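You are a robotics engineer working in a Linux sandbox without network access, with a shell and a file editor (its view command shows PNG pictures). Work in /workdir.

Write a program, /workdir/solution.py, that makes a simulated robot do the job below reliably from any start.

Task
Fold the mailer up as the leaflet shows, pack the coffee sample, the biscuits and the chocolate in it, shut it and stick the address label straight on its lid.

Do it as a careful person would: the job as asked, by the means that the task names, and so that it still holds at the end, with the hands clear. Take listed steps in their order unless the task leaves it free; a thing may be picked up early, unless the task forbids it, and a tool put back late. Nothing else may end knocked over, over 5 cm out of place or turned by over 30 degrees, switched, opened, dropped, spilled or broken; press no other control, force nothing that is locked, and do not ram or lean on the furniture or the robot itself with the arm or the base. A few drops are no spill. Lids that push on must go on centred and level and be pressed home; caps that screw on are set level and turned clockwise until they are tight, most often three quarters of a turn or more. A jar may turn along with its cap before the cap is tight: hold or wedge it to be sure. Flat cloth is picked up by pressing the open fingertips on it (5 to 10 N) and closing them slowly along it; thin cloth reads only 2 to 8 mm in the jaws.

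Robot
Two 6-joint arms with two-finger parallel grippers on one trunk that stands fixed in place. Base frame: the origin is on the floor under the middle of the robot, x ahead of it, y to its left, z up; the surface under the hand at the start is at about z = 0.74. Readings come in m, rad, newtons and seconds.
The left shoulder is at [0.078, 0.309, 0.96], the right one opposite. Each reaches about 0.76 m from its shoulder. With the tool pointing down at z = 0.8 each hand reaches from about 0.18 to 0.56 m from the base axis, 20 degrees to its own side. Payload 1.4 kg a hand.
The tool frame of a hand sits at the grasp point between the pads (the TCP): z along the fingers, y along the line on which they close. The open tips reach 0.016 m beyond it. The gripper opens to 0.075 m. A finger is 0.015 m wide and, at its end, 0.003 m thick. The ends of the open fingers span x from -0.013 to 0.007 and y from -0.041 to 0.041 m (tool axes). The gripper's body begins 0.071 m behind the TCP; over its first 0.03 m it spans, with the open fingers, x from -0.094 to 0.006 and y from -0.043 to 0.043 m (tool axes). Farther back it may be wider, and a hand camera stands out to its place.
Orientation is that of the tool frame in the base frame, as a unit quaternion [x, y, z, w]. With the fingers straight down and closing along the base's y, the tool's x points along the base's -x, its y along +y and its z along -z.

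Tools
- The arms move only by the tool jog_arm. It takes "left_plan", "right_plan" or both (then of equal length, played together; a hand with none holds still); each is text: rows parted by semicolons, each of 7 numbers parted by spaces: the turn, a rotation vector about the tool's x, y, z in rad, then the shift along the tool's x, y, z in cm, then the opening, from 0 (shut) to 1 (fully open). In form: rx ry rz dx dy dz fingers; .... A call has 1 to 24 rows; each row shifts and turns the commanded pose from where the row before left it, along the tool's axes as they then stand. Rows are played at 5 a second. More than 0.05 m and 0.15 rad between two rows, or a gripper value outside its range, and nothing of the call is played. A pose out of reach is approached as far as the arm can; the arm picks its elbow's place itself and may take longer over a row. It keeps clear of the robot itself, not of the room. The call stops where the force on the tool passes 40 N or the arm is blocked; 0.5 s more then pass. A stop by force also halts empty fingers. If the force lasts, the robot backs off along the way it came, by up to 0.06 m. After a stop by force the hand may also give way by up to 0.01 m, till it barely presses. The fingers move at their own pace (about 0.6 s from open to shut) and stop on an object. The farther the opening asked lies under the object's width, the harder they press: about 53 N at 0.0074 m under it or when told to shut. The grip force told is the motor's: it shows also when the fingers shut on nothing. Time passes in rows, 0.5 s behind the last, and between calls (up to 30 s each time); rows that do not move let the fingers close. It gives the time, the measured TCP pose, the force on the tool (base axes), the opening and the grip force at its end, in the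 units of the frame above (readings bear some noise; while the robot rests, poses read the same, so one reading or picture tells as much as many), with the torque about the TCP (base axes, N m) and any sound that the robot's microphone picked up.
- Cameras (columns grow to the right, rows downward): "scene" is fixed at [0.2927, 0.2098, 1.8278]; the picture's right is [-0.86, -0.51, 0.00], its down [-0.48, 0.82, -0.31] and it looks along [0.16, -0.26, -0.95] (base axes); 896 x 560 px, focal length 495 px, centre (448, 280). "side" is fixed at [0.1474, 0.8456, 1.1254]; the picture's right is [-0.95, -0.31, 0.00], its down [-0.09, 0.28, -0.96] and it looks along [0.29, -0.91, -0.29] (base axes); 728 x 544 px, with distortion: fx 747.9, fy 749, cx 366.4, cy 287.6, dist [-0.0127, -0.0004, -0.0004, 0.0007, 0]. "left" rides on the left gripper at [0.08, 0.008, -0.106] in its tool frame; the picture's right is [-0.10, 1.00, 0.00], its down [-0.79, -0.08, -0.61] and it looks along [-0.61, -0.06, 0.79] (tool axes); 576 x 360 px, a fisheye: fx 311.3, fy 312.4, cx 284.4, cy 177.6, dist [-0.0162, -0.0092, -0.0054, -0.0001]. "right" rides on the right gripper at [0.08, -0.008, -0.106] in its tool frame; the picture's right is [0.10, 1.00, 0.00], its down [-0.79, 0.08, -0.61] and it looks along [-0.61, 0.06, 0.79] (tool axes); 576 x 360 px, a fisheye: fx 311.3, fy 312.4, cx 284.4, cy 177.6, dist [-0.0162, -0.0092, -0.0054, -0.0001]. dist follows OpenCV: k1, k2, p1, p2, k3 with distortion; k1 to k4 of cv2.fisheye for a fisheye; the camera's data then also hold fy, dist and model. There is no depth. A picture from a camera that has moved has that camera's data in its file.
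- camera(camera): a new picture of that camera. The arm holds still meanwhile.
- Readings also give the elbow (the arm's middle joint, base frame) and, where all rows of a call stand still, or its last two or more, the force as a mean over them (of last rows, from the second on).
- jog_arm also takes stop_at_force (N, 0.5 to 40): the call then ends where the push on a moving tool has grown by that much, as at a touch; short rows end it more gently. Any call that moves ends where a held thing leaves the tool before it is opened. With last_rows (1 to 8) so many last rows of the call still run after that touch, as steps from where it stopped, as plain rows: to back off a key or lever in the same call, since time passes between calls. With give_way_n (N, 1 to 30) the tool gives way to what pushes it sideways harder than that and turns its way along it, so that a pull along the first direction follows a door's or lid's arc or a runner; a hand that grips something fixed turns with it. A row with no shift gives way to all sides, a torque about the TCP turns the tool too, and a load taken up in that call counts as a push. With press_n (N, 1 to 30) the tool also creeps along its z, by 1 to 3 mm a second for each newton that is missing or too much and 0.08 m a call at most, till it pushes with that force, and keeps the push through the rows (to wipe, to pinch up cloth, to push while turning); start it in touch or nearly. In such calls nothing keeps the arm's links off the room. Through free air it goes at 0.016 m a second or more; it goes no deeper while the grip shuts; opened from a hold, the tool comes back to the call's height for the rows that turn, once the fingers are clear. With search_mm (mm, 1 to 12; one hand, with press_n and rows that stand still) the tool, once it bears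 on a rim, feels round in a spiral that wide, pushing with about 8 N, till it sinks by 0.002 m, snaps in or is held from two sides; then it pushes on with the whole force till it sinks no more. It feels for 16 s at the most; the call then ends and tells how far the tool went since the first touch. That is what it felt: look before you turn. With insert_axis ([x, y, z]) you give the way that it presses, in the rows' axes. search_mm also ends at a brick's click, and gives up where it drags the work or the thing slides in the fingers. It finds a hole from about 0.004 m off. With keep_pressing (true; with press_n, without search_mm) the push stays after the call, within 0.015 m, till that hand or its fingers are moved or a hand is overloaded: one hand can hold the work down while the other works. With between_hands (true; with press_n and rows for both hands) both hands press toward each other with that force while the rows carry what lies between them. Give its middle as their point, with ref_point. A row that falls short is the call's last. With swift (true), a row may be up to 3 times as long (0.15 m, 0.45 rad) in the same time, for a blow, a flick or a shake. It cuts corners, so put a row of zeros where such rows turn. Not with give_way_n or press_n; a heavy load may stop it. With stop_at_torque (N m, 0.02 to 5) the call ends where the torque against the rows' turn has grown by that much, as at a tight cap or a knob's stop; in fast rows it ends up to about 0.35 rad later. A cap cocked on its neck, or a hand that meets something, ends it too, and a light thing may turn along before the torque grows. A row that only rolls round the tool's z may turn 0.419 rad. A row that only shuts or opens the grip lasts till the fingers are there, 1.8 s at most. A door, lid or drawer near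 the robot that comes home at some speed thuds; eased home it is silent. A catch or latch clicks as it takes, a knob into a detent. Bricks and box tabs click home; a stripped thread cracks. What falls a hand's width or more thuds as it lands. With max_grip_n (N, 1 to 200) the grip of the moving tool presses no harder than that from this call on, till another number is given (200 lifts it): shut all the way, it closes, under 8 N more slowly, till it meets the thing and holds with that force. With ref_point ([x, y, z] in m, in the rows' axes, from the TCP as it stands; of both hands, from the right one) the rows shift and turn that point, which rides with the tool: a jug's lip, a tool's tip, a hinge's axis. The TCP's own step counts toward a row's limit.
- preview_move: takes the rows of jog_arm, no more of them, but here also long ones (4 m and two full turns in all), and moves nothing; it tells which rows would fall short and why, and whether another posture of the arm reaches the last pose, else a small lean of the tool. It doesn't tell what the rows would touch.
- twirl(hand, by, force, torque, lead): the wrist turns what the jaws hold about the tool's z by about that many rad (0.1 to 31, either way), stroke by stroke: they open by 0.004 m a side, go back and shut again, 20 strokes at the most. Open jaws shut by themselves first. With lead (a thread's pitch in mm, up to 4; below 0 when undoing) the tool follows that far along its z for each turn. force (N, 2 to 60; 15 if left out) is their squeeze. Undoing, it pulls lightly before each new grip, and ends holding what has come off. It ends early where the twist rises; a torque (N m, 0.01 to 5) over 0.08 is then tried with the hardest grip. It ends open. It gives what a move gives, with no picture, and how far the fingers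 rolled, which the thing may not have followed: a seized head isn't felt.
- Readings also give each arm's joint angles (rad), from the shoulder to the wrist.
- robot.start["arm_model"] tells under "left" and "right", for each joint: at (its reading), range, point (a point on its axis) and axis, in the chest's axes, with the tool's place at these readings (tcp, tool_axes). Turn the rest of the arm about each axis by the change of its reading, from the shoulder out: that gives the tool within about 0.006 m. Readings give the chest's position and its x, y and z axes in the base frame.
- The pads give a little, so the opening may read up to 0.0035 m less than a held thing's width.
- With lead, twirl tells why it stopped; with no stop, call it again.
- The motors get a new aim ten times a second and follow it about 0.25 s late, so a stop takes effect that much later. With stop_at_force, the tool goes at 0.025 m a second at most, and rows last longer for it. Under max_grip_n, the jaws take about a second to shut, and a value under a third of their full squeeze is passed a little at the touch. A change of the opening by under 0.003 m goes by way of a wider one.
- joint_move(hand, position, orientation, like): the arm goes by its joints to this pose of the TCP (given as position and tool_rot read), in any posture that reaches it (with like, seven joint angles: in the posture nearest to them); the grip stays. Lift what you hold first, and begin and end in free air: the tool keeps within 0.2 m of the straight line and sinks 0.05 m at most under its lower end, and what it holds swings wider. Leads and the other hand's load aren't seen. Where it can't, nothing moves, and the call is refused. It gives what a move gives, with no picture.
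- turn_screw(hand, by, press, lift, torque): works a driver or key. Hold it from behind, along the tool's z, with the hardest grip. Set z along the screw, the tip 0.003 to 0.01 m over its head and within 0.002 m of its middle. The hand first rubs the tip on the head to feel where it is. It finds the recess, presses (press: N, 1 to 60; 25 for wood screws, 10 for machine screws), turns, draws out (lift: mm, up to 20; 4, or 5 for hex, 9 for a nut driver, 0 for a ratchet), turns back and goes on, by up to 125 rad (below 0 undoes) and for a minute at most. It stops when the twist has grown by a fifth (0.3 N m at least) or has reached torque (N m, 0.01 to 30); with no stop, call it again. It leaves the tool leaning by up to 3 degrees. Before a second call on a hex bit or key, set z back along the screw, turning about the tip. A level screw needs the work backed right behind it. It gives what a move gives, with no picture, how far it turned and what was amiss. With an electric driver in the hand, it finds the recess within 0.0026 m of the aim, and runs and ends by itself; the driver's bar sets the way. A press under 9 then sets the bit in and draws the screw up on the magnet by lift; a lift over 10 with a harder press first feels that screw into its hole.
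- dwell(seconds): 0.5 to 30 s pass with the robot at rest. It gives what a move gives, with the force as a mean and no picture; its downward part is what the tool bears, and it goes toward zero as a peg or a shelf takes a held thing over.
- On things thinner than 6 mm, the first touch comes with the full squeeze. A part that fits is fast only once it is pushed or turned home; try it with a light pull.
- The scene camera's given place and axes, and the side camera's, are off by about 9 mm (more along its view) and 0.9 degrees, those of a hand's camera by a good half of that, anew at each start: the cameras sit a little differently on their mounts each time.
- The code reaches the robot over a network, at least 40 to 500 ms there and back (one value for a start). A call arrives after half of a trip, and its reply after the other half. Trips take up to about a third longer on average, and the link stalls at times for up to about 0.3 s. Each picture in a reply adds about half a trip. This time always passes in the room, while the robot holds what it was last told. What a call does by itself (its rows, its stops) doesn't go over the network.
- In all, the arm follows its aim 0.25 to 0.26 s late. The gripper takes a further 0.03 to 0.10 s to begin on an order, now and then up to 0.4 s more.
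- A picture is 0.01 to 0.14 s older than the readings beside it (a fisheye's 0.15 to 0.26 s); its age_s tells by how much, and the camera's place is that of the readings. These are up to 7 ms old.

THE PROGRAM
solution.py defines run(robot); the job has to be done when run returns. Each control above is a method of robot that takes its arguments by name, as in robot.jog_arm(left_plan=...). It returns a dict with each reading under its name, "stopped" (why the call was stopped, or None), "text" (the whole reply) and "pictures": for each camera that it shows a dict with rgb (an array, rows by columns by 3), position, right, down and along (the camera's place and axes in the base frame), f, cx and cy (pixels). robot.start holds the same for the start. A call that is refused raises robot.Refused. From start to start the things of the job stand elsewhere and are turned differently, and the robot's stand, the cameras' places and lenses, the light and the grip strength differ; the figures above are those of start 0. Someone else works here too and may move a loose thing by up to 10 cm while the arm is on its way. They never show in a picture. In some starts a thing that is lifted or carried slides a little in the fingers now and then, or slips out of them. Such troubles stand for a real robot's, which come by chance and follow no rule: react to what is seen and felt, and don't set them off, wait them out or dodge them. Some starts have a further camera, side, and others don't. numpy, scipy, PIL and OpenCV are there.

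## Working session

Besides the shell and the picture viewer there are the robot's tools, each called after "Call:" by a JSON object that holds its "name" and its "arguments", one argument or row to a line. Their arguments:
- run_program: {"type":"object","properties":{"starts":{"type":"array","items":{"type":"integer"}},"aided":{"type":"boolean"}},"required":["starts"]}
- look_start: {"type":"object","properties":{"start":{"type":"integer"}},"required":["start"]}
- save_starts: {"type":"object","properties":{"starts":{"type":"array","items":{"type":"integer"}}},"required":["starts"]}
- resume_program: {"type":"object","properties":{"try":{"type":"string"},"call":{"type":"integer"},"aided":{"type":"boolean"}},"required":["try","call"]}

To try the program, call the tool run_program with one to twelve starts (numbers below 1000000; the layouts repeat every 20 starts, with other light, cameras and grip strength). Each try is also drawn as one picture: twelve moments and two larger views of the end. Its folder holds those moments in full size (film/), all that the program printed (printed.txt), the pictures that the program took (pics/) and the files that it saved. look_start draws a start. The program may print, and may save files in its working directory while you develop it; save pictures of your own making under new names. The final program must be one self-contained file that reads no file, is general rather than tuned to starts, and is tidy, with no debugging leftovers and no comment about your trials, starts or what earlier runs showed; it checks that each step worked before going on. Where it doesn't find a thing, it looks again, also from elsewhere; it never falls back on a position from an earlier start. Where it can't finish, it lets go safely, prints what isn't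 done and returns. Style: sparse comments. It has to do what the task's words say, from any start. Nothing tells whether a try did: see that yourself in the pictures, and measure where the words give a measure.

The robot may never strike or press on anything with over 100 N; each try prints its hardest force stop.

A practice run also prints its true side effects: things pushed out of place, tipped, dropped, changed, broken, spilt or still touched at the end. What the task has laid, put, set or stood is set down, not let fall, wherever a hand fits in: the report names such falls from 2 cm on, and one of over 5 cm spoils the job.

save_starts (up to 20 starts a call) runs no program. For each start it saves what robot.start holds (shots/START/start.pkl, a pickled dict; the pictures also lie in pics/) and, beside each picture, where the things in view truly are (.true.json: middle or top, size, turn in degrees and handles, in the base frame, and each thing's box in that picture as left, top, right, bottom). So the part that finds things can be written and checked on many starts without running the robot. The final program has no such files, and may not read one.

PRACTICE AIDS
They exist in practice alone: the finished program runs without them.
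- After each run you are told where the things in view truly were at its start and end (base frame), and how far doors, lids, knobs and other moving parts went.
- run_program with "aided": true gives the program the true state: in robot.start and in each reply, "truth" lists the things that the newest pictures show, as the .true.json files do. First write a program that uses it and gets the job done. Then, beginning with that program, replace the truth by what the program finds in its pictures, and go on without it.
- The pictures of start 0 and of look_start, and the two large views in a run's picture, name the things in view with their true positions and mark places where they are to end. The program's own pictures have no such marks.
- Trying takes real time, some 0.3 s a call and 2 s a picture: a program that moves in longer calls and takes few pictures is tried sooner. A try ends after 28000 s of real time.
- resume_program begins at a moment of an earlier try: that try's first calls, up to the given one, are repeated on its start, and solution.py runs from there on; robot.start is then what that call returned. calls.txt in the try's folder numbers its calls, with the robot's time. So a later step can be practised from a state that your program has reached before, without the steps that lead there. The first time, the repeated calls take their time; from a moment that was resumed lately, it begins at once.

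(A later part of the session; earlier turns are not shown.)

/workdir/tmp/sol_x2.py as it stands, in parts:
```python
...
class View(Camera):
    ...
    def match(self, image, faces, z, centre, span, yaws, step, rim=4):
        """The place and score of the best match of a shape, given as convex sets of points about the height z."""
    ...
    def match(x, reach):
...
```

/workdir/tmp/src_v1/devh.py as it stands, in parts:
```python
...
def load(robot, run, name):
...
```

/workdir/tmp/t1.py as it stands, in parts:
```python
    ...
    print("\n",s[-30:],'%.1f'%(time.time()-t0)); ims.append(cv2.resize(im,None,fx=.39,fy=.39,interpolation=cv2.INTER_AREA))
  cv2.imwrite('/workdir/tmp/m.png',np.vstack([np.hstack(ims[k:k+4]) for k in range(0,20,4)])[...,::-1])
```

```bash
cd /workdir; sed -n 1,45p src/label.py; cat src/see.py src/track.py
```

```text
class Job(Closing):
    def lid_top(self):
        """The frame in the middle of the shut lid, on its face."""
        return self.frame @ fold(self.angles)[NAMES.index("lid")] @ pose((0.187, 0, -HALF), rot((0, 1, 0), 180))

    def label_touch(self, frame, held, rise, angle, back=0.0, width=0.0, without=("lid", "feeder")):
        """The pinch on the label's near end, with the label bent up from its far edge by an angle."""
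        turn, shift = held
        length = LABEL[0] - 0.016
        at = vec(LABEL[0] / 2 - back, 0, rise) + length * vec(-np.cos(np.radians(angle)), 0, np.sin(np.radians(angle)))
        return self.touch_at(frame, at + shift, turn, width=width, without=without)

    def stick_label(self):
        def fetch():
            if self.rig.robot:
                self.seek(self.see_label, "the label", self.label)
            hands = sorted(HANDS, key=lambda hand: -SIDES[hand] * self.label[1, 3])
            ways = ((hand, lean, skew, web) for hand in hands for skew in (0, -12, 12, -24, 24) for lean in (52, 60, 45) for web in (90, -90))
            self.peel_label(*self.choose(lambda job, *way: (job.peel_label(*way), job.lay_label()), ways))

        def transfer():
            if self.pinched is None:
                fetch()
            self.lay_label()

        self.until(lambda: self.labelled, transfer, "the label is not on the lid", tries=5)
        self.perform(Job.smooth_label, zip(HANDS))
        self.observe()
        if self.rig.robot:
            self.check_label()

    def laying(self, held, slope):
        stages = (slope, 0.05), (slope, 0.012), (slope, 0.003), (15, 0), (8, 0)
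        path = [self.label_touch(self.lid_top(), held, rise, angle) for angle, rise in stages]
        return [path + [replace(path[-1], at=path[-1].at - back * path[-1].turn[:, 2], width=0.008) for back in (0, 0.05)]]

    def peel_label(self, hand, lean, skew, web):
        rig, arm, held = self.rig, self.rig.arms[hand], (tool(skew + web, lean, skew), 0 * UP)

        def taking():
            path = [self.label_touch(self.label, held, 0, 0, back, 0.022, ("feeder",) * (back == 0)) for back in (0.04, 0)]
            return [path + [self.label_touch(self.label, held, rise, angle) for angle, rise in ((12, 0), (25, 0), (40, 0.002), (45, 0.03))]]



def on_table(x, y, yaw, height=HALF):
    return pose((x, y, TABLE + height), rz(yaw))


def heading(d):
    return np.degrees(np.arctan2(d[1], d[0]))


def rectangle(a, b):
    return np.array([(-a, -b), (a, -b), (a, b), (-a, b)]) / 2


def corners(size):
    return np.array([(*p, z * size[2] / 2) for z in (-1, 1) for p in rectangle(*size[:2])])


def sample(image, px):
    shape = px.shape[:-1]
    px = px.astype(np.float32).reshape(shape[0], -1, 2)
    out = cv2.remap(image, px[..., 0], px[..., 1], cv2.INTER_LINEAR, borderMode=cv2.BORDER_CONSTANT, borderValue=np.nan)
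    return out.reshape(shape)


def grid(lo, hi, step, z):
    a, b = np.meshgrid(np.arange(lo[0], hi[0], step), np.arange(lo[1], hi[1], step), indexing="ij")
    return np.stack([a, b, 0 * a + z], -1)


def ramp(x, zero, one):
    return np.clip((x - zero) / (one - zero), -1, 1)


class View(Camera):
    """A picture with its colours taken relative to the table top's, and the robot blanked out."""

    def prepare(self, balls):
        f = cv2.GaussianBlur(self.rgb.astype(np.float32), (0, 0), 0.7) + 4
        hidden = np.zeros(f.shape[:2], np.uint8)
        local = apply(inv(self.T), balls[:, :3])
        for p, r in zip(local, balls[:, 3]):
            far = np.linalg.norm(p)
            if p[2] > 0.3 * far and far > 1.5 * r:
                ring = p + r * np.array([rot(p, a) for a in range(0, 360, 45)]) @ unit(np.cross(p, (1, 0, 0)))
                cv2.fillConvexPoly(hidden, cv2.convexHull(self.pixels(ring).round().astype(np.int32)), 1)
        f[cv2.dilate(hidden, np.ones((7, 7), np.uint8)) > 0] = np.nan
        maps = np.log([f[..., 0] / f[..., 1], f[..., 1] / f[..., 2], f.mean(2)])
        table = np.array([sample(m, self.project(grid((0.2, -0.6), (0.75, 0.5), 0.01, TABLE))).ravel() for m in maps])
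        table = table[:, np.isfinite(table[2])]
        wood = np.median(table[:, table[2] >= np.percentile(table[2], 30)], 1) if table.size else np.nanmedian(maps, (1, 2))
        self.red, self.yellow, self.light = maps - wood[:, None, None]
        dark = cv2.morphologyEx((self.light < -0.95).astype(np.uint8), cv2.MORPH_OPEN, np.ones((4, 4), np.uint8))
        self.brown = np.where(cv2.dilate(dark, np.ones((7, 7), np.uint8)) > 0, np.nan, self.red + self.yellow).astype(np.float32)

    def evidence(self, name):
        """From -1 to 1: how much each pixel looks like the named thing."""
        red, yellow, light = self.red, self.yellow, self.light
        if name == "card":
            return ramp(self.brown, 0.13, 0.21)
        if name == "coffee sample":
            return ramp(red - yellow, 0.22, 0.45)
        if name == "biscuits":
            return ramp(np.maximum(red + 0.25, yellow + 0.19), 0, -0.13)
        if name == "chocolate":
            return np.minimum(ramp(yellow - 2.3 * np.abs(red), 0.06, 0.25), ramp(yellow, 0.2, 0.4))
        if name == "board":
            return np.where(np.abs(red) + np.abs(yellow) > 0.55, 0, ramp(red + yellow, -0.12, -0.2)) + 0 * red
        return np.minimum(ramp(red + yellow, -0.07, -0.15), ramp(light, *((-0.1, 0.1) if name == "label" else (-0.6, -0.4))))

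    def match(self, image, faces, z, centre, span, yaws, step, rim=4):
        """The place and score of the best match of a shape, given as convex sets of points about the height z."""
        size = int(max(np.linalg.norm(face, axis=1).max() for face in faces) * 1.6 / step) + rim
        lo, hi = vec(*centre) - span - size * step, vec(*centre) + span + size * step
        top = np.nan_to_num(sample(image.astype(np.float32), self.project(grid(lo, hi, step, z))))
        eye, best = self.T[:3, 3] - vec(*centre, z), (None, -np.inf)
        for yaw in yaws:
            mask = np.zeros((2 * size + 1,) * 2, np.uint8)
            for face in faces:
                p = face @ rz(yaw).T
                flat = eye[:2] + (p - eye)[:, :2] * eye[2] / np.maximum(eye[2] - p[:, 2:], 0.01)
                cv2.fillConvexPoly(mask, cv2.convexHull(np.round(flat[:, ::-1] / step + size).astype(np.int32)), 1)
            template = (2.0 * mask - cv2.dilate(mask, np.ones((2 * rim + 1,) * 2, np.uint8))).astype(np.float32)
            score = cv2.matchTemplate(top, template, cv2.TM_CCORR) / np.abs(template).sum()
            i, j = np.unravel_index(score.argmax(), score.shape)
            if score[i, j] > best[1]:
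                best = pose((*(lo + step * vec(i + size, j + size)), z), rz(yaw)), score[i, j]
        return best


def find_steps(image, px, n, reach, signed=True, cap=0.3):
    """Where, within reach along n, the image falls most clearly; and by how much (nan where it is hidden)."""
    s = np.arange(-reach - 4, reach + 4.1, 0.5)
    profile = sample(image, px[:, None] + s[None, :, None] * n[:, None])
    total, bad = np.nan_to_num(profile).cumsum(1), np.isnan(profile).cumsum(1)
    fall = (2 * total[:, 7:-8] - total[:, :-15] - total[:, 14:-1]) / 7
    fall = np.where(bad[:, 14:-1] > bad[:, :-15], -1, np.where(np.reshape(signed, (-1, 1)), fall, np.abs(fall)))
    at, rows = s[7:-8] + 0.25, np.arange(len(px))
    best = np.argmax(np.minimum(fall, cap) * (1 - 0.3 * (at / (reach + 1)) ** 2), 1)
    near = np.clip(best[:, None] + np.arange(-3, 4), 0, len(at) - 1)
    peak = np.maximum(fall[rows[:, None], near] - 0.7 * fall[rows, best][:, None], 0) + 1e-9
    shift = (peak * at[near]).sum(1) / peak.sum(1)
    return px + shift[:, None] * n, np.where(fall[:, len(at) // 2] == -1, np.nan, fall[rows, best])


def fit_edges(match, x, sigma, reaches):
    """Fits x so that predicted edges lie on seen ones; match(x, reach) gives the misses as a function of x.

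    Returns x, its information matrix, and how many edge points agree of how many are in view."""
    prior, x, sigma = np.array(x, float), np.array(x, float), np.array(sigma, float)
    for reach in reaches:
        misses, seen = match(x, reach)
        r = misses(x)
        J = np.array([(misses(x + d) - r) * 100 for d in np.diag(sigma) / 100]).T
        z = np.zeros(len(x))
        for scale in np.geomspace(reach, max(0.6, reach / 6), 6):
            w = 0.3 / (1 + ((r + J @ z) / scale) ** 2) ** 2 / max(1, reach / 6) ** 2
            H = (J * w[:, None]).T @ J
            z = -np.linalg.solve(H + np.eye(len(x)), J.T @ (w * r) + (x - prior) / sigma)
        x = x + z * sigma
    return x, H / np.outer(sigma, sigma), int((np.abs(misses(x)) < 1.5).sum()), seen


def fit_solid(view, image, frame, size, reaches, sigma=(0.01, 0.01, 0, 0, 0, 0.15), within=np.eye(4)):
    """The frame of a flat cuboid whose outline the image shows, and the share of the outline that agrees."""
    free = np.flatnonzero(sigma)

    def placed(x):
        return frame @ twist(np.eye(6)[free].T @ x)

    def match(x, reach):
        T, ends = placed(x), apply(within, corners(size))
        local = apply(inv(view.T) @ T, ends)
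        flat = local @ Rot.align_vectors([UP], [local.mean(0)])[0].as_matrix().T
        ends = ends[cv2.convexHull((1000 * flat[:, :2] / flat[:, 2:]).astype(np.float32), returnPoints=False)[:, 0]]
        lines = [np.linspace(a, b, int(np.linalg.norm(b - a) / 0.003))[1:-1] for a, b in zip(ends, np.roll(ends, -1, 0))]
        points = np.concatenate([line[:-1] for line in lines])
        px = view.project(apply(T, points))
        t = view.project(apply(T, np.concatenate([line[1:] for line in lines]))) - px
        n = np.c_[t[:, 1], -t[:, 0]] / np.linalg.norm(t, axis=1, keepdims=True)
        target, strength = find_steps(image.astype(np.float32), px, n, reach, cap=1.2)
        good = np.nan_to_num(strength) > 0.35
        return lambda x: dot(view.project(apply(placed(x), points)) - target, n)[good], np.isfinite(strength).sum()

    x, _, agree, seen = fit_edges(match, np.zeros(len(free)), np.array(sigma)[free], reaches)
    return placed(x), agree / max(seen, 40)


def spread(view, point, length):
    """A round kernel whose radius is a length at a point."""
    r = int(length * view.f[0] / np.linalg.norm(view.T[:3, 3] - point)) + 1
    return cv2.getStructuringElement(cv2.MORPH_ELLIPSE, (2 * r + 1,) * 2)


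def find_solid(view, image, size, z, centre, span, yaws):
    """The frame of a cuboid with its middle at the height z, or None."""
    kernel = spread(view, (*centre, z), 0.004)
    filled = cv2.morphologyEx(np.nan_to_num(image), cv2.MORPH_CLOSE, kernel)
    frame, score = view.match(filled, [corners(size)], z, centre, vec(*span), yaws, 0.004, rim=2)
    if score < 0.35:
        return None
    frame, share = fit_solid(view, image, frame, size, np.maximum(len(kernel) * vec(1, 0.7, 0.4, 0.25), 2).round())
    note("     solid", float(score), share) if VERBOSE else None
    return frame if share + score > 1.1 else None


def find_pack(view, name, bottom, centre=(0.5, 0.0), span=(0.33, 0.62)):
    colour, z = view.evidence(name), bottom + PACKS[name][2] / 2
    near = cv2.dilate((colour > 0.5).astype(np.uint8), spread(view, (*centre, z), 0.03))
    image = np.where(near, np.maximum(colour, view.evidence("label")), colour)
    return find_solid(view, image, PACKS[name], z, centre, span, range(0, 180, 6))


def find_label(view, centre=(0.5, 0.0), span=(0.22, 0.68)):
    """The label on its dark feeder, with its x from the free end to the far one."""
    z = TABLE + FEEDER[2]
    near = cv2.dilate((view.light < -0.7).astype(np.uint8), spread(view, (*centre, z), 0.035))
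    frame = find_solid(view, np.where(near, view.evidence("label"), -1), LABEL, z, centre, span, range(-75, 76, 5))
    if frame is not None:
        around = [(0.055 + 0.02 * k, 0.01 * j, 0) for k in range(2) for j in range(-4, 5)]
        around += [(0.01 * k, s * 0.043, 0) for k in range(5) for s in (-1, 1)]
        if np.mean(sample(view.light, view.project(apply(frame, around))) < -0.6) > 0.6:
            return frame


def find_leaflet(view):
    """The frame of the leaning sheet, found by its print and then by its pale edge."""
    frame = pose((0.65, 0, TABLE))
    kernel = spread(view, frame[:3, 3], 0.03)
    light, tint = np.nan_to_num(view.light), np.nan_to_num(view.red + view.yellow)
    ground = cv2.morphologyEx(light, cv2.MORPH_CLOSE, kernel)
    pale = -cv2.morphologyEx(cv2.medianBlur(tint, 5), cv2.MORPH_OPEN, kernel)
    ink = (ground - light > 0.3) & (pale > 0.08) & (np.abs(view.red - 0.7 * view.yellow) < 0.2)
    inked = cv2.morphologyEx(ink.astype(np.uint8), cv2.MORPH_CLOSE, kernel)
    image = (2.0 * inked - 1 + ramp(pale, 0.08, 0.14)) / 2
    for span in ((0.2, 0.45), (0.05, 0.05)):
        frame, score = view.match(image, [apply(LEANING, corners(LEAFLET))], TABLE, frame[:2, 3], vec(*span), range(-45, 46, 3), 0.005, rim=5)
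    frame, share = fit_solid(view, 8 * pale, frame, LEAFLET, (16, 10, 6, 4), (0.03, 0.03, 0, 0, 0, 0.15), LEANING)
    note("     leaflet", float(score), share) if VERBOSE else None
    return frame if score + share > 0.6 else None


def find_clutter(view):
    """Outlines of large coloured things on the table."""
    lo, step = vec(0.2, -0.8), 0.005
    top = sample(np.abs(view.red - 0.7 * view.yellow), view.project(grid(lo, (0.85, 0.8), step, TABLE + 0.02)))
    mask = cv2.morphologyEx((top > 0.3).astype(np.uint8), cv2.MORPH_OPEN, np.ones((9, 9), np.uint8))
    ways = np.array([rz(a)[:2, 0] for a in range(0, 360, 45)])
    for contour in cv2.findContours(mask, cv2.RETR_EXTERNAL, cv2.CHAIN_APPROX_SIMPLE)[0]:
        if cv2.contourArea(contour) * step ** 2 > 0.009:
            reach = (ways @ (lo + step * contour[:, 0, ::-1]).T).max(1) + 0.005
            yield np.array([np.linalg.solve(ways[[k - 1, k]], reach[[k - 1, k]]) for k in range(8)])


def find_mailer(view, angles, near, span, turn):
    """The mailer's frame by a search for its outline, or None."""
    faces = [apply(T, np.c_[pts, 0 * pts[:, 0]]) for T, (_, _, _, pts) in zip(fold(angles), PANELS.values())]
    yaws = heading(near[:3, 0]) + np.arange(-turn, turn + 1, 3)
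    frame, score = view.match(view.evidence("card"), faces, TABLE + HALF, near[:2, 3], vec(*span), yaws, 0.005)
    return frame if score > 0.2 else None


def card_edges(view, T, placed, reach):
    """The rim points that a camera at T sees as edges, where the picture shows them, and how clearly."""
    M, P = placed[RIM_PANEL, :3, :3], rim_points(placed)
    along, out = np.einsum("nij,nj->ni", M, np.cross(UP, RIM_OUT)), np.einsum("nij,nj->ni", M, RIM_OUT)
    px, ahead, outside, above = view.project(P + 0.001 * np.array([0 * P, along, out, M[:, :, 2]]), T)
    n = (ahead - px)[:, ::-1] * (1, -1) / (np.linalg.norm(ahead - px, axis=1, keepdims=True) + 1e-9)
    n *= np.sign(dot(outside - px, n) + 1e-12)[:, None]
    local = RIM + HALF * np.sign(dot(above - px, n))[:, None] * UP
    px = view.project(rim_points(placed, RIM_PANEL, local), T)
    k = np.flatnonzero((px > 3).all(1) & (px < vec(*view.light.shape[::-1]) - 4).all(1) & (apply(inv(T), P)[:, 2] > 0.01))
    if len(k):
        k = k[np.isfinite(sample(view.light, px[k]))]
    if not len(k):
        return k, local[k], n[k], px[k], np.zeros(0), np.zeros(0)
    beyond = px[k] + vec(1.5, 4, min(reach, 12))[:, None, None] * n[k]
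    depth, first = (a.reshape(3, -1) for a in cast(placed, T[:3, 3], view.rays(beyond.reshape(-1, 2)) @ T[:3, :3].T))
    free = (first < 0).all(0)
    behind = depth - np.linalg.norm(P[k] - T[:3, 3], axis=1)
    inner = (first[0] == first[1]) & (first[0] >= 0) & (behind[:2] > 0.008).all(0) & (dot(M[k, :, 2], placed[first[0], :3, 2]) ** 2 < 0.8)
    target, strength = find_steps(view.brown, px[k], n[k], reach)
    shade, contrast = find_steps(view.light, px[k], n[k], reach, signed=False)
    target, strength = np.where(free[:, None], target, shade), np.where(free, strength / 0.08, contrast / 0.12)
    use = (free | inner) & np.isfinite(strength)
    k = k[use]
    return k, local[k], n[k], target[use], strength[use], dot(target[use] - px[k], n[k])


def fit_card(views, state, x, sigma, reaches):
    """Fits x, where state(x) gives the cameras' poses in the mailer's frame and the crease angles."""
    def match(x, reach):
        cams, angles = state(x)
        found = [card_edges(view, T, fold(angles), reach) for view, T in zip(views, cams)]

        def misses(x):
            cams, angles = state(x)
            placed, r = fold(angles), []
            for view, T, (k, local, n, target, strength, _) in zip(views, cams, found):
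                r.append(dot(view.project(rim_points(placed, RIM_PANEL[k], local), T) - target, n)[strength > 1])
            return np.concatenate(r)

        return misses, sum(len(f[0]) for f in found)

    return fit_edges(match, x, sigma, reaches)


def agreement(views, frame, angles):
    """Grows with each predicted edge point that the pictures show, and falls with each that they do not."""
    total, placed = 0, fold(angles)
    for view in views:
        reach = 5 if view.hand else 2
        _, _, _, _, strength, miss = card_edges(view, inv(frame) @ view.T, placed, reach)
        total += (np.clip(strength - 0.3, 0, 1) * (1 - 0.5 * (miss / reach) ** 2) - 0.55).sum()
    return total


def shapes(part):
    """The states that a part of the mailer may be found in."""
    if part in SIDES:
        rolls = ((0, 0, 0), (15, 0, 0), (30, 10, 0), (42, 30, 2), (50, 44, 2), (60, 44, 2), (50, 44, 30), (51, 45, 62), (66, 45, 72), ROLLED)
        return [dict(zip(side_parts(part), roll)) for roll in rolls]
    return [{part: a} for a in range(-56 * ("front ear" in part), 49 if part == "floor" else 113, 8)]


def track(views, frame, angles, parts, habit):
    """The mailer's frame and crease angles after the given parts may have moved; corrects the views' poses too."""
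    def refine(frame, angles, names, reaches):
        hands = [view for view in views if view.hand]

        def state(x):
            T = frame @ pose((*x[:2], 0), rz(x[2]))
            cams = {view: view.T @ twist(x[3 + 6 * k:]) for k, view in enumerate(hands)}
            bent = {**angles, **dict(zip(names, x[3 + 6 * len(hands):]))}
            return [inv(T) @ cams.get(view, view.T) for view in views], bent, T

        sigma = [0.006, 0.006, 2] + ([0.0015] * 3 + [0.007] * 3) * len(hands) + [8] * len(names)
        x = np.r_[np.zeros(3 + 6 * len(hands)), [angles[name] for name in names]]
        x, _, agree, seen = fit_card(views, lambda x: state(x)[:2], x, sigma, reaches)
        return *state(x)[::-1], agree, seen

    found = find_mailer(views[0], angles, frame, (0.13, 0.13), 39)
    tries = [refine(start, angles, [], (12, 7, 4)) for start in (frame, found) if start is frame or start is not None and distance(start, frame) > 0.008]
    frame, _, cams, _, _ = max(tries, key=lambda t: t[3])
    told = [view.T for view in views]
    for view, T in zip(views, cams):
        view.T = frame @ T
    for part in parts:
        angles = {**angles, **max([{}] + shapes(part), key=lambda s: agreement(views, frame, {**angles, **s}) - habit * bool(s))}
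    for view, T in zip(views, told):
        view.T = T
    frame, angles, cams, agree, seen = refine(frame, angles, [name for part in parts for name in shapes(part)[0]], (8, 5, 3))
    for view, T in zip(views, cams):
        view.T = frame @ T
    return frame, angles, agree, seen
```

```bash
cd /workdir; cat lg.sh mont.py; ./lg.sh 080_start24 fold_front 170 | head -70
```

```text
#!/bin/bash
# lg.sh run [from-pattern] [width] : compact logs of all starts of a run
for d in /workdir/runs/$1*; do echo == $(basename $d); sed -n "/${2:-calibration}/,\$p" $d/dbg.txt | grep -v "chose take_side\|chose room\|gripped" | sed -E 's/ \{.(prev|came).*//; s/\(the readings.*//; s/; the commanded pose.*//; s/ [LR]bear=(9[0-9]|100)\/(89|90)//g; s/ [LR]top=80\/8[0-9]//g; s/  */ /g; s/\[ /[/g; s/ \]/]/g; s/ $//' | grep -vE "see.*\) err \[-?[0-2]\.[0-9]? -?[0-2]\.[0-9]?\] -?[01]\.[0-9] [0-9/]*$" | cut -c1-${3:-170}; done
import sys,glob
from PIL import Image, ImageDraw
def mont(files,cols,w,out,crop=None):
    ims=[Image.open(f).convert('RGB') for f in files]
    if crop: ims=[i.crop(crop) for i in ims]
    h=int(w*ims[0].size[1]/ims[0].size[0])
    M=Image.new('RGB',(cols*w,-(-len(ims)//cols)*h))
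    for k,(i,f) in enumerate(zip(ims,files)):
        i=i.resize((w,h),Image.LANCZOS); ImageDraw.Draw(i).text((3,3),f.split('/')[-1][:-4],fill=(255,255,0)); M.paste(i,((k%cols)*w,(k//cols)*h))
    M.save(out)
if __name__=='__main__':
    # mont.py run cols width pattern...
    d=sorted(glob.glob('runs/*'))[-1] if sys.argv[1]=='-' else glob.glob('runs/'+sys.argv[1]+'*')[0]
    crop=None; fs=[]
    for p in sys.argv[4:]:
        if p.startswith('crop='): crop=tuple(map(int,p[5:].split(',')))
        else: fs+=sorted(glob.glob(d+'/pics/'+p+'.png'))
    mont(fs,int(sys.argv[2]),int(sys.argv[3]),'tmp/m.png',crop); print(d,len(fs))
== 080_start24
[284] chose fold_front 6 (0.395 -0.085 0) right lack 2.1
[294] see (0.347 -0.090 -0) err [1.5 -0.5] -0.1 353/429 Rbear=99/91
[308] see (0.395 -0.088 -0) err [1.7 0.] -0.1 678/793 back=40/40 Rbear=99/91
[315] see (0.394 -0.088 -0) err [1.2 0.] 0.0 472/564 Rbear=99/91
[323] see (0.396 -0.098 -0) err [-9.3 -0.8] -0.3 493/664 floor=35 back=38/38 Lbear=97/88 Rbear=99/91 tilt 36
[352] see (0.399 -0.099 0) err [0.9 -0.3] 0.2 722/884 front=40/37 floor=-3 Rfear=2/0 Lfear=3/0 Rbear=99/91 Lbear=97/88
[369] see (0.398 -0.099 0) err [0.5 -0.3] 0.3 470/619 Lbear=97/88 Rbear=99/91
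[375] over r tip [-16.7 -50.4 24.1] miss [-9.9 -0.4 12.8] w 0.0 f [-6. -3. 29.]
[381] see (0.398 -0.101 1) err [0.2 -1.5] 0.6 509/637 front=96/93 floor=-2 Rfear=-43/-43 Lfear=-40/-43 Lbear=97/88 Rbear=99/91
[401] see (0.398 -0.100 1) err [0.2 -1.3] 0.5 561/753 Rfear=89/88 front=83/88 Lbear=97/88
[401] plan work sweep_ear left lack 2.7 left front ear choice 0
[421] see (0.399 -0.099 0) err [1. -0.1] 0.2 390/562 front=83/88 Lbear=97/88
[421] plan work sweep_ear left lack 2.0 left front ear choice 0
[446] see (0.399 -0.099 0) err [0.6 0.] 0.5 312/458 Lfear=89/88 front=83/81 Lbear=97/88
[454] CHECKPOINT fold_front_right t=700 real=1327 pics=81
[455] chose fold_side 0 (0.399 -0.099 0) left lack 0.1
[466] see (0.400 -0.099 0) err [1.8 0.1] 0.3 520/685 Lbear=97/88
[486] see (0.399 -0.097 0) err [1.5 -0.7] 0.5 546/619 back=88/88 Louter=1 Ltop=-1 Linner=-0 Lbear=97/88
[510] see (0.400 -0.097 -0) err [1.1 1.2] -0.1 303/432 back=88/88 Louter=46 Ltop=43/30 Linner=11/15
[526] seat 0 l tip [14.6 90.8 14.7] miss [0.2 -0.4 3.1] w 9.0 f [-1. -1. 18.]
[534] seat 0 l tip [10.6 92.1 12.3] miss [-3.7 0.9 0.8] w 8.8 f [-2. -1. 24.]
[542] seat 0 l tip [8.2 92.2 9.3] miss [-6.1 1. -2.3] w 8.9 f [2. -3. 26.]
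[553] see (0.401 -0.096 -0) err [1.2 0.9] -0.3 217/278 Louter=51/52 Ltop=41/37 Linner=66/71
[557] see (0.401 -0.096 -0) err [1.5 0.8] -0.4 227/284 back=88 Louter=51/52 Ltop=39/37 Linner=69/71
[568] STOPPED stopped in row 21 (left hand): the held thing left the tool
[573] seat 0 l tip [8.8 91.1 13.6] miss [-5.6 -0. 2.] w 9.1 f [-1. 1. 19.]
[581] seat 0 l tip [5.8 92.5 10.5] miss [-8.6 1.3 -1.1] w 8.6 f [0. -1. 23.]
[589] seat 0 l tip [4. 92.5 8.5] miss [-10.4 1.3 -3.1] w 8.4 f [-2. 0. 27.]
[600] see (0.405 -0.096 -2) err [2.7 0.3] -0.7 267/326 Louter=49/52 Ltop=42/33 Linner=66/73
[604] see (0.405 -0.096 -2) err [3. 0.5] -0.7 267/325 back=88 Louter=50/52 Ltop=40/33 Linner=68/73
[617] seat 0 l tip [8.5 91. 13.1] miss [-5.9 -0.2 1.6] w 9.1 f [-6. 4. 20.]
[625] seat 0 l tip [7.7 90.8 11.1] miss [-6.6 -0.4 -0.4] w 9.2 f [-1. -0. 21.]
[633] seat 0 l tip [5. 91.5 10.3] miss [-9.3 0.3 -1.2] w 8.3 f [-1. -2. 25.]
[644] see (0.406 -0.095 -2) err [2.9 0.3] -0.8 227/297 Louter=46/52 Ltop=46/37 Linner=67/73
[648] see (0.406 -0.094 -2) err [2.6 0.6] -0.8 224/289 back=88 Louter=47/52 Ltop=45/37 Linner=70/73
[661] seat 0 l tip [11.2 91.2 14.1] miss [-3.1 -0. 2.6] w 8.1 f [-1. 1. 19.]
[669] seat 0 l tip [8.5 91.4 13.2] miss [-5.8 0.2 1.6] w 8.6 f [-4. 3. 25.]
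[677] seat 0 l tip [4.7 93.7 6.9] miss [-9.7 2.5 -4.6] w 8.8 f [-3. -1. 28.]
[688] see (0.404 -0.094 -0) err [3.8 -5.1] -0.0 138/244 Louter=90/71 Ltop=80/23 Linner=99/92 Rfear=89/84 tilt 1
[691] see (0.404 -0.092 -1) err [3.7 -2.9] -0.8 173/242 Louter=93/71 Ltop=80/23 Linner=99/92 WIDE tilt 1
[691] see (0.400 -0.094 0) err [0.5 -4.6] 0.2 157/235 Ltop=45/23 Linner=71/92 WIDE tilt 1
[692] CRASH TimeoutError('stage too long') ['fold_up:2168', 'attempt:2155', 'fold_side:1656', 'until:1294', 'act:1648', 'move:783', 'play:742', 'call:714', 'call:2222']
[692] END real=1999 pics=114
```

```bash
cd /workdir; ./lg.sh 080_start37 "CHECKPOINT fold_front" 170 | head -60; ./lg.sh 080_start31 "CHECKPOINT fold_front" 170 | head -30; ./lg.sh 080_start26 "CHECKPOINT fold_front" 170 | head -12; ls runs/080_start24*/ runs/080_start24*/pics | tr '\n' ' ' | cut -c1-2500
```

```text
== 080_start37
[479] CHECKPOINT fold_front_left t=714 real=1344 pics=84
[480] chose fold_side 0 (0.378 -0.031 -0) left lack 1.2
[508] see (0.378 -0.031 -1) err [0. -0.7] -0.0 644/735 back=91/90 Louter=0 Ltop=0 Linner=0
[537] see (0.379 -0.031 -2) err [0.2 1.7] 0.3 479/598 back=90/90 Louter=47 Ltop=41/44 Linner=3/2
[553] seat 0 l tip [19.3 87.3 19.] miss [4.8 -3.9 7.2] w 18.1 f [-0. 1. 20.]
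[558] STOPPED stopped in row 2 (left hand): the held thing left the tool
[563] TEXT heard: click, click
[563] seat 2 l tip [15.1 93.8 15.6] miss [0.6 2.6 3.8] w 9.0 f [-4. 2. 25.]
[571] see (0.380 -0.030 -2) err [2.4 1.1] -0.2 215/427 Louter=89/90 Ltop=78/82 Linner=98/98
[574] see (0.380 -0.030 -2) err [2. 0.8] -0.3 271/360 Ltop=76/82 WIDE
[574] see (0.378 -0.030 -2) err [0.4 0.9] -0.0 289/358 WIDE
[588] see (0.379 -0.029 -1) err [-0. 0.9] -0.4 878/951 back=84 front=86 lid=-2
[588] CHECKPOINT fold_side_left t=877 real=1681 pics=102
[589] chose fold_side 1 (0.390 -0.035 0) right lack 1.8
[618] see (0.390 -0.036 -0) err [0.7 0.] -0.5 676/742 back=84/83 Router=-0 Rtop=1 Rinner=1
[646] see (0.390 -0.037 -0) err [0.1 -0.8] 0.4 502/602 back=84/84 Router=47 Rtop=42/41 Rinner=-1/2
[662] TEXT heard: click, click
[662] seat 2 r tip [12.4 -90.6 13.4] miss [-2.6 0.6 0.7] w 8.9 f [-2. 1. 20.]
[670] see (0.392 -0.037 0) err [1.2 -1.1] -0.2 334/388 Router=89/90 Rinner=99/94
[682] see (0.393 -0.037 0) err [1.6 -0.3] -0.1 762/847 back=85 front=86 lid=-2
[682] CHECKPOINT fold_side_right t=1002 real=1889 pics=117
[683] chose pack 0 (0.345 -0.035 0) lack 0.0
[723] see (0.346 -0.036 -0) err [1.7 -0.7] 0.6 549/619 back=85/84
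[726] chose stow 1 biscuits left False lack 0.2
[727] chose stow 0 biscuits left False lack 0.0
[781] laid l tip [-3.6 2.1 6.6] miss [-3.6 2.1 -0.3] w 49.2 f [-4. 5. 7.]
[796] chose stow 1 chocolate left False lack 0.2
[797] chose stow 0 chocolate left False lack 0.0
[852] laid l tip [-2.6 1.5 21.4] miss [-2.6 1.5 0.4] w 43.8 f [-1. 1. 6.]
[866] chose stow 1 coffee sample left True lack 0.2
[867] chose stow 2 coffee sample left True lack 0.4
[931] see (0.347 -0.038 0) err [3.1 -1.3] 1.0 197/203
[946] laid l tip [-1.9 1.7 36.9] miss [-1.9 1.7 -0.1] w 53.7 f [4. -6. 4.]
[952] see (0.347 -0.038 0) err [3. -1.2] 0.9 396/441
[959] CHECKPOINT pack t=1316 real=2400 pics=166
[960] chose finish 0 (0.346 -0.036 0) lack 0.9
[971] see (0.348 -0.037 0) err [3.9 -0.] 1.2 292/306
[993] see (0.346 -0.036 0) err [2. 0.4] -0.1 465/499 lid=-2/-1
[1004] wing l tip [67.9 67.7 122.] miss [-3.1 3.2 -5.3] w 4.8 f [-2. 0. 1.]
[1011] see (0.344 -0.040 1) err [3.7 -0.6] 0.3 532/594 Lwing=95/95 lid=-3/-1 tuck=3/1
[1022] see (0.345 -0.040 0) err [3.9 -0.2] 0.2 247/262
[1038] see (0.344 -0.040 1) err [2.7 -0.8] 0.7 311/326 lid=-4/-0
[1051] wing r tip [70.6 -65.4 121.8] miss [-2.2 -1. -5.3] w 5.2 f [2. -0. 1.]
[1058] see (0.342 -0.037 -0) err [2.7 -0.2] -0.5 313/360 Rwing=94/96 lid=-5/-2 tuck=6/4
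[1069] chose bend_tuck 0 left lack 0.0
[1108] CHECKPOINT bend_tuck_left t=1528 real=2803 pics=185
[1111] see (0.340 -0.039 -1) err [0.1 -0.8] 0.0 522/640 lid=-4/-2 tuck=47/47
[1111] chose shut_lid 0 left lack 0.0
[1149] see (0.327 -0.030 -2) err [-1.1 0.8] -0.0 306/330 lid=70/70 tuck=17/50 back=84/84
[1149] chose shut_lid 0 left lack 0.0
[1162] see (0.324 -0.030 -2) err [-1.5 0.1] -0.2 241/305 tuck=17/53 lid=70/52
[1164] CRASH TimeoutError('stage too long') ['shut_and_label:2174', 'attempt:2155', 'finish:2148', 'close:1877', 'until:1294', '<lambda>:1877', 'shut_lid:1973', 'approach
[1164] END real=2945 pics=195
== 080_start31
[457] CHECKPOINT fold_front_left t=640 real=1285 pics=84
[458] chose fold_side 0 (0.379 -0.007 0) left lack 0.0
[478] see (0.380 -0.005 -1) err [0. 0.] -0.8 571/660 back=91/89 Louter=1 Ltop=-1 Linner=-0
[507] see (0.381 -0.006 -1) err [0.2 0.6] 0.2 375/496 back=90/89 Louter=84 Ltop=79 Linner=98/2 Rbear=97/88
[520] seat 0 l tip [11.3 94.2 19.3] miss [-3.6 3. 6.6] w 2.4 f [-7. 3. 25.]
[528] seat 0 l tip [11. 96.6 8.4] miss [-3.9 5.4 -4.3] w 2.8 f [0. -0. 18.]
[536] seat 0 l tip [10.5 98.8 6.7] miss [-4.4 7.6 -6.] w 2.8 f [1. -1. 22.]
[547] see (0.383 -0.004 -2) err [-1.2 -1.4] 0.2 326/435 Louter=35/34 Ltop=32/36 Linner=6/1 Rbear=97/87
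[551] see (0.384 -0.004 -3) err [-0.1 -1.1] -0.1 380/440 back=91 Louter=35/34 Ltop=31/36 Linner=6/1 Rbear=97/87
[579] see (0.384 -0.003 -3) err [0.7 0.3] 0.3 484/625 back=91/89 Louter=47 Ltop=43 Linner=-2/2 Rbear=97/86
[595] seat 0 l tip [22.8 88.2 19.] miss [7.8 -3. 6.3] w 21.1 f [-1. -0. 14.]
[598] STOPPED stopped in row 1 (left hand): the held thing left the tool
[600] TEXT heard: click, click
[605] seat 2 l tip [12.2 94.1 12.9] miss [-2.8 2.9 0.2] w 9.2 f [0. 0. 20.]
[613] see (0.382 -0.003 -3) err [-1.2 -1.5] 0.5 158/379 Louter=88/90 Linner=98/94 Rbear=97/87
[616] see (0.382 -0.003 -3) err [-1.6 -0.9] 0.4 294/330 WIDE
[616] see (0.383 -0.003 -3) err [-0.5 -0.8] 0.2 191/258 Ltop=79/86 Rbear=96/87 WIDE
[628] see (0.384 -0.001 -4) err [0.3 -0.4] 0.0 808/880 back=85 front=87 lid=-1
[628] CHECKPOINT fold_side_left t=856 real=1728 pics=111
[629] chose fold_side 0 (0.384 -0.001 -4) right lack 2.3
[658] see (0.382 -0.002 -3) err [-0.1 -0.2] -0.1 518/581 back=85/84 Router=1 Rtop=-2 Rinner=1
[684] see (0.382 0.000 -3) err [-0.7 -1.2] -0.5 417/528 back=85/84 Router=46 Rtop=42/42 Rinner=2/2
[684] plan approach roll_side right lack 3.5 beam choice 0
[700] seat 0 r tip [11.1 -87.8 13.9] miss [-3.8 3.4 1.2] w 14.9 f [-2. -0. 22.]
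[708] seat 0 r tip [7.9 -91.2 9.9] miss [-7. -0. -2.8] w 11.6 f [-2. -1. 25.]
[715] PREVIEW right hand would fall short: row 8 (row 8: the arm would meet the robot's body; short by 0.003 m and 0.017 rad; no clear posture reaches the last pose from 
[716] TEXT heard: click, click
[716] seat 2 r tip [7.1 -91.5 10.1] miss [-7.8 -0.3 -2.6] w 9.2 f [-1. -0. 24.]
[724] see (0.384 0.001 -3) err [0.7 0.3] -0.5 296/353 Router=88/90 Rtop=77/84 Rinner=97/95 Lfear=85/90
== 080_start26
[499] CHECKPOINT fold_front_left t=657 real=1381 pics=90
[500] chose fold_side 0 (0.373 -0.031 -1) left lack 0.5
[528] see (0.374 -0.031 -1) err [2.8 -0.9] 0.1 522/674 back=91/92 Louter=-1 Ltop=1 Linner=1
[557] see (0.373 -0.032 -2) err [2.7 -0.] -0.2 490/667 back=90/91 Louter=44 Ltop=44/32 Linner=1/11
[573] seat 0 l tip [14. 92.8 17.] miss [-0.1 1.6 6.1] w 9.3 f [-5. 1. 20.]
[581] seat 0 l tip [11. 94.4 18.7] miss [-3. 3.2 7.7] w 8.4 f [-7. 4. 27.]
[589] seat 0 l tip [7.6 96.7 10.7] miss [-6.4 5.5 -0.3] w 9.0 f [0. 0. 26.]
[600] see (0.375 -0.030 -2) err [3.1 0.8] -0.8 267/373 Louter=51/51 Ltop=43/39 Linner=61/68
[604] see (0.377 -0.030 -2) err [5.2 0.8] -1.1 270/373 back=90 Louter=51/51 Ltop=40/39 Linner=65/68
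[611] STOPPED stopped in row 19 (left hand): the held thing left the tool
[616] seat 0 l tip [11.8 92.9 24.1] miss [-2.2 1.7 13.1] w 8.6 f [-8. 2. 26.]
runs/080_start24/: calls.txt ck_cal.pkl ck_fold_back.pkl ck_fold_back_ear_left_left.pkl ck_fold_front_right.pkl dbg.txt film film.png obs_0069.pkl obs_0080.pkl obs_0098.pkl obs_0115.pkl obs_0140.pkl obs_0158.pkl obs_0183.pkl obs_0207.pkl obs_0217.pkl obs_0235.pkl obs_0242.pkl obs_0283.pkl obs_0294.pkl obs_0308.pkl obs_0315.pkl obs_0323.pkl obs_0352.pkl obs_0369.pkl obs_0381.pkl obs_0401.pkl obs_0421.pkl obs_0446.pkl obs_0466.pkl obs_0486.pkl obs_0510.pkl obs_0553.pkl obs_0557.pkl obs_0600.pkl obs_0604.pkl obs_0644.pkl obs_0648.pkl obs_0688.pkl obs_0691.pkl pics printed.txt solution.py  runs/080_start24/pics: 000_left.json 000_left.png 000_right.json 000_right.png 000_scene.json 000_scene.png 000_side.json 000_side.png 003_scene.json 003_scene.png 007_left.json 007_left.png 010_left.json 010_left.png 015_left.json 015_left.png 018_left.json 018_left.png 022_left.json 022_left.png 026_left.json 026_left.png 032_right.json 032_right.png 036_right.json 036_right.png 040_right.json 040_right.png 044_right.json 044_right.png 048_right.json 048_right.png 052_right.json 052_right.png 056_scene.json 056_scene.png 057_scene.json 057_scene.png 058_left.json 058_left.png 059_right.json 059_right.png 060_scene.json 060_scene.png 082_scene.json 082_scene.png 083_left.json 083_left.png 084_right.json 084_right.png 095_scene.json 095_scene.png 096_left.json 096_left.png 097_right.json 097_right.png 115_scene.json 115_scene.png 116_left.json 116_left.png 117_right.json 117_right.png 118_scene.json 118_scene.png 135_scene.json 135_scene.png 136_left.json 136_left.png 160_scene.json 160_scene.png 161_left.json 161_left.png 162_right.json 162_right.png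 179_scene.json 179_scene.png 180_left.json 180_left.png 181_right.json 181_right.png 206_scene.json 206_scene.png 207_left.json 207_left.png 208_right.json 208_right.png 232_scene.json 232_scene.png 233_left.json 233_left.png 234_right.json 234_right.png 242_scene.json 242_scene.png 243_left.json 243_left.png 244_right.json 244_right.png 262_scene.json 262_scene.png 263_right.json 263_right.png 269_scene.json 269_scene.png 270_left.json 270_left.png 311_scene.json 311_scene.png 312_left.json 312_left.png 313_right.json 313_right.png 314_scene.json 314_scene.png 324_scene.json 324_scene.png 325_left.json 325_left.png 337_scene.json 337_scene.png 338_left.json 338_left.png 339_right.json 339_right.png 345_scene.json 345_scene.png 346_left.json 346_left.png 352_scene.json 352_scene.png 353_left.json 353_left.png 354_right.json 354
```

```bash
cd /workdir; cat > tmp/ob.py <<'E'
import sys,pickle,glob,cv2,numpy as np
# ob.py out cols width run:obs[:views] ...
ims=[]
for a in sys.argv[3:]:
    p=a.split(':'); d=glob.glob('/workdir/runs/'+p[0]+'*')[0]
    V=pickle.load(open(d+'/obs_%04d.pkl'%int(p[1]),'rb'))[0]
    for k,v in enumerate(V):
        if len(p)>2 and str(k) not in p[2]: continue
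        im=cv2.imdecode(v['png'],1)[...,::-1]
        if v['hand'] is None: im=im[130:400,260:692]
        w=int(sys.argv[2]); im=cv2.resize(np.ascontiguousarray(im),(w,w*5//8),interpolation=cv2.INTER_CUBIC)
        cv2.putText(im,p[0][-2:]+' '+p[1]+' '+str(v['hand']),(4,14),0,0.5,(0,255,255),1); ims.append(im)
c=int(sys.argv[1])
while len(ims)%c: ims.append(0*ims[0])
cv2.imwrite('/workdir/tmp/m.png',np.vstack([np.hstack(ims[i:i+c]) for i in range(0,len(ims),c)]))
E
python3 tmp/ob.py 3 520 080_start24:510 080_start37:537 080_start24:553
```

```text
(no output)
```

View /workdir/tmp/m.png

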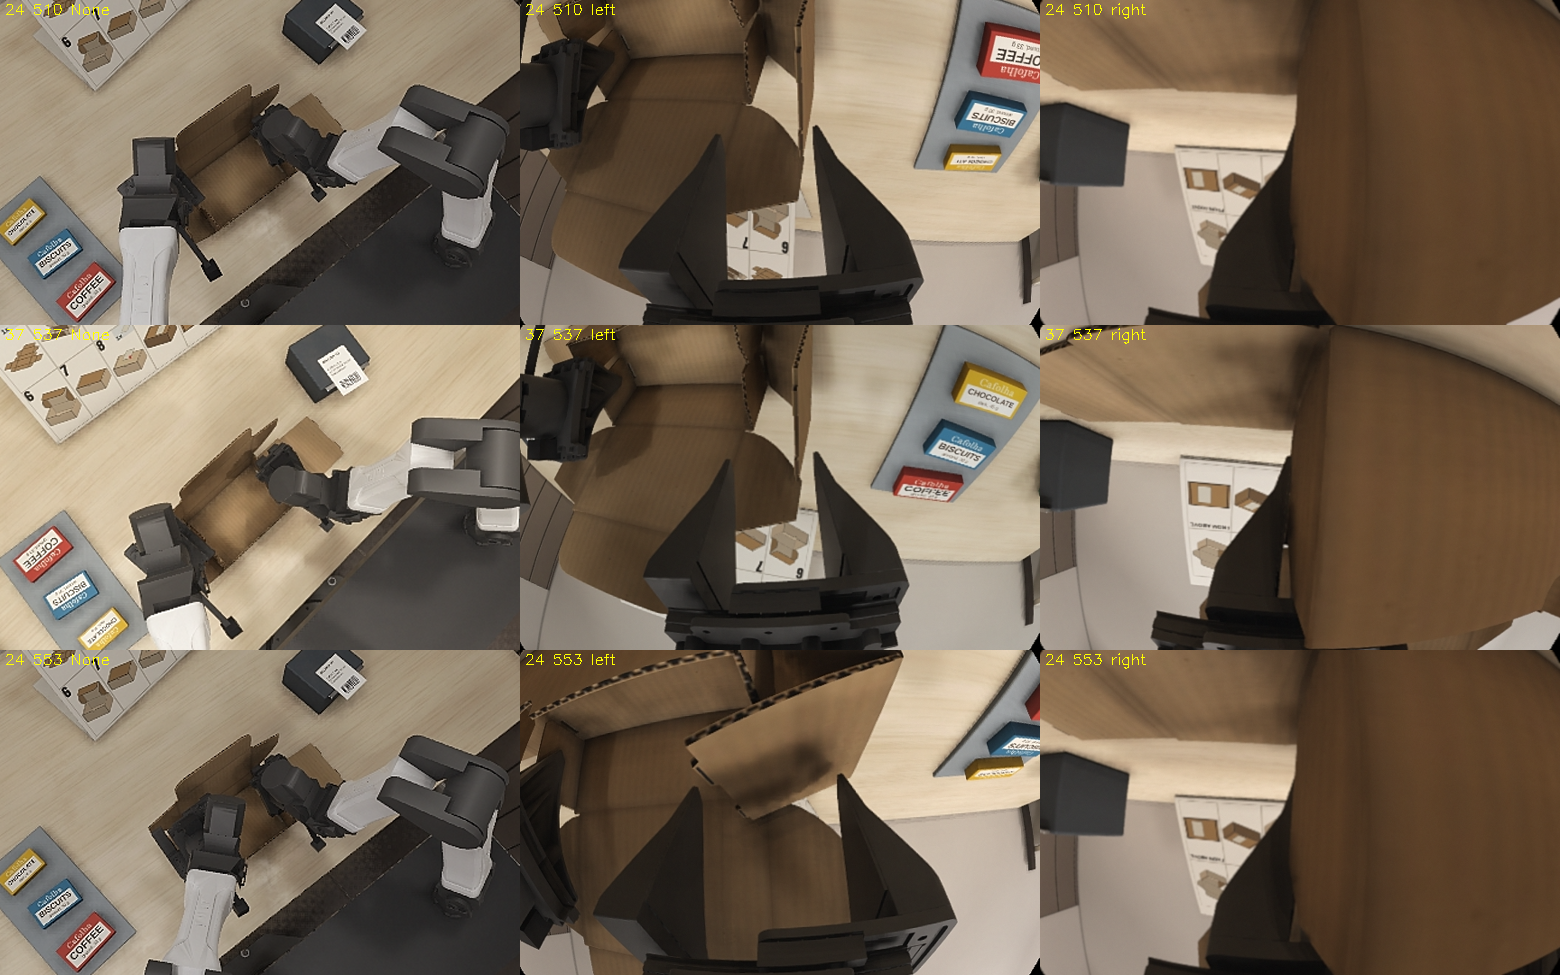

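```bash
cd /workdir; cat > tmp/tr.py <<'E'
import sys,pickle,glob,re
keys=sys.argv[2].split(',')
for d in sorted(glob.glob('/workdir/runs/'+sys.argv[1]+'*')):
    T={}
    for l in open(d+'/calls.txt'):
        m=re.match(r'\s*(\d+)\D+?(\d+\.\d+)',l)
        if m: T[int(m[1])]=float(m[2])
    out=[];last=None
    for f in sorted(glob.glob(d+'/obs_*.pkl')):
        A=pickle.load(open(f,'rb'))[5]; n=int(f[-8:-4])
        s='/'.join('%.0f'%A[k] if k in A else '-' for k in keys)
        if s!=last and any(k in A and abs(A[k])>3 for k in keys): out.append('%d:%s'%(n,s))
        last=s
    print(d[-7:],' '.join(out))
E
python3 tmp/tr.py 080 "front,left front ear,right front ear"; head -5 runs/080_start24/calls.txt | cut -c1-200; cat runs/080_start24/printed.txt | tail -20 | cut -c1-300
```

```text
start21 355:37/0/0 387:94/-43/-43 406:84/87/-43 455:81/84/90
start22 
start24 352:37/0/0 381:93/-43/-43 401:88/-43/88 446:81/88/86 466:81/-/86 510:82/-/85 553:-/86/86 600:-/86/84 644:-/87/84
start26 406:37/0/0 440:92/-42/-42 455:85/87/-42 491:85/86/89 510:85/-/89 600:-/87/89 688:-/87/87 733:-/87/84 779:-/87/83
start29 
start31 354:37/0/0 383:92/-42/-42 402:85/86/-42 447:88/80/86 469:88/-/86 507:87/-/85 547:-/86/84 579:89/-/83 613:-/90/82 640:87/90/- 684:-/90/- 724:-/90/90 749:87/90/- 795:-/-/90
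start37 370:37/0/0 402:93/-43/-43 421:87/89/-43 471:87/89/89 491:87/-/89 537:87/-/88 571:-/90/89 588:-/-/88 599:86/90/- 646:-/90/- 670:-/90/90 682:-/-/90 695:86/90/- 794:-/-/90 834:86/-/- 858:86/-/90 865:-/-/90 931:86/90/- 959:-/-/90 1011:-/90/- 1058:-/-/90 1081:-/90/- 1149:86/-/90 1162:86/90/90
start38 
1 0.4 s preview_move
2 3.0 s jog_arm
3 3.3 s camera
4 5.1 s preview_move
5 8.9 s jog_arm
CRASH
```

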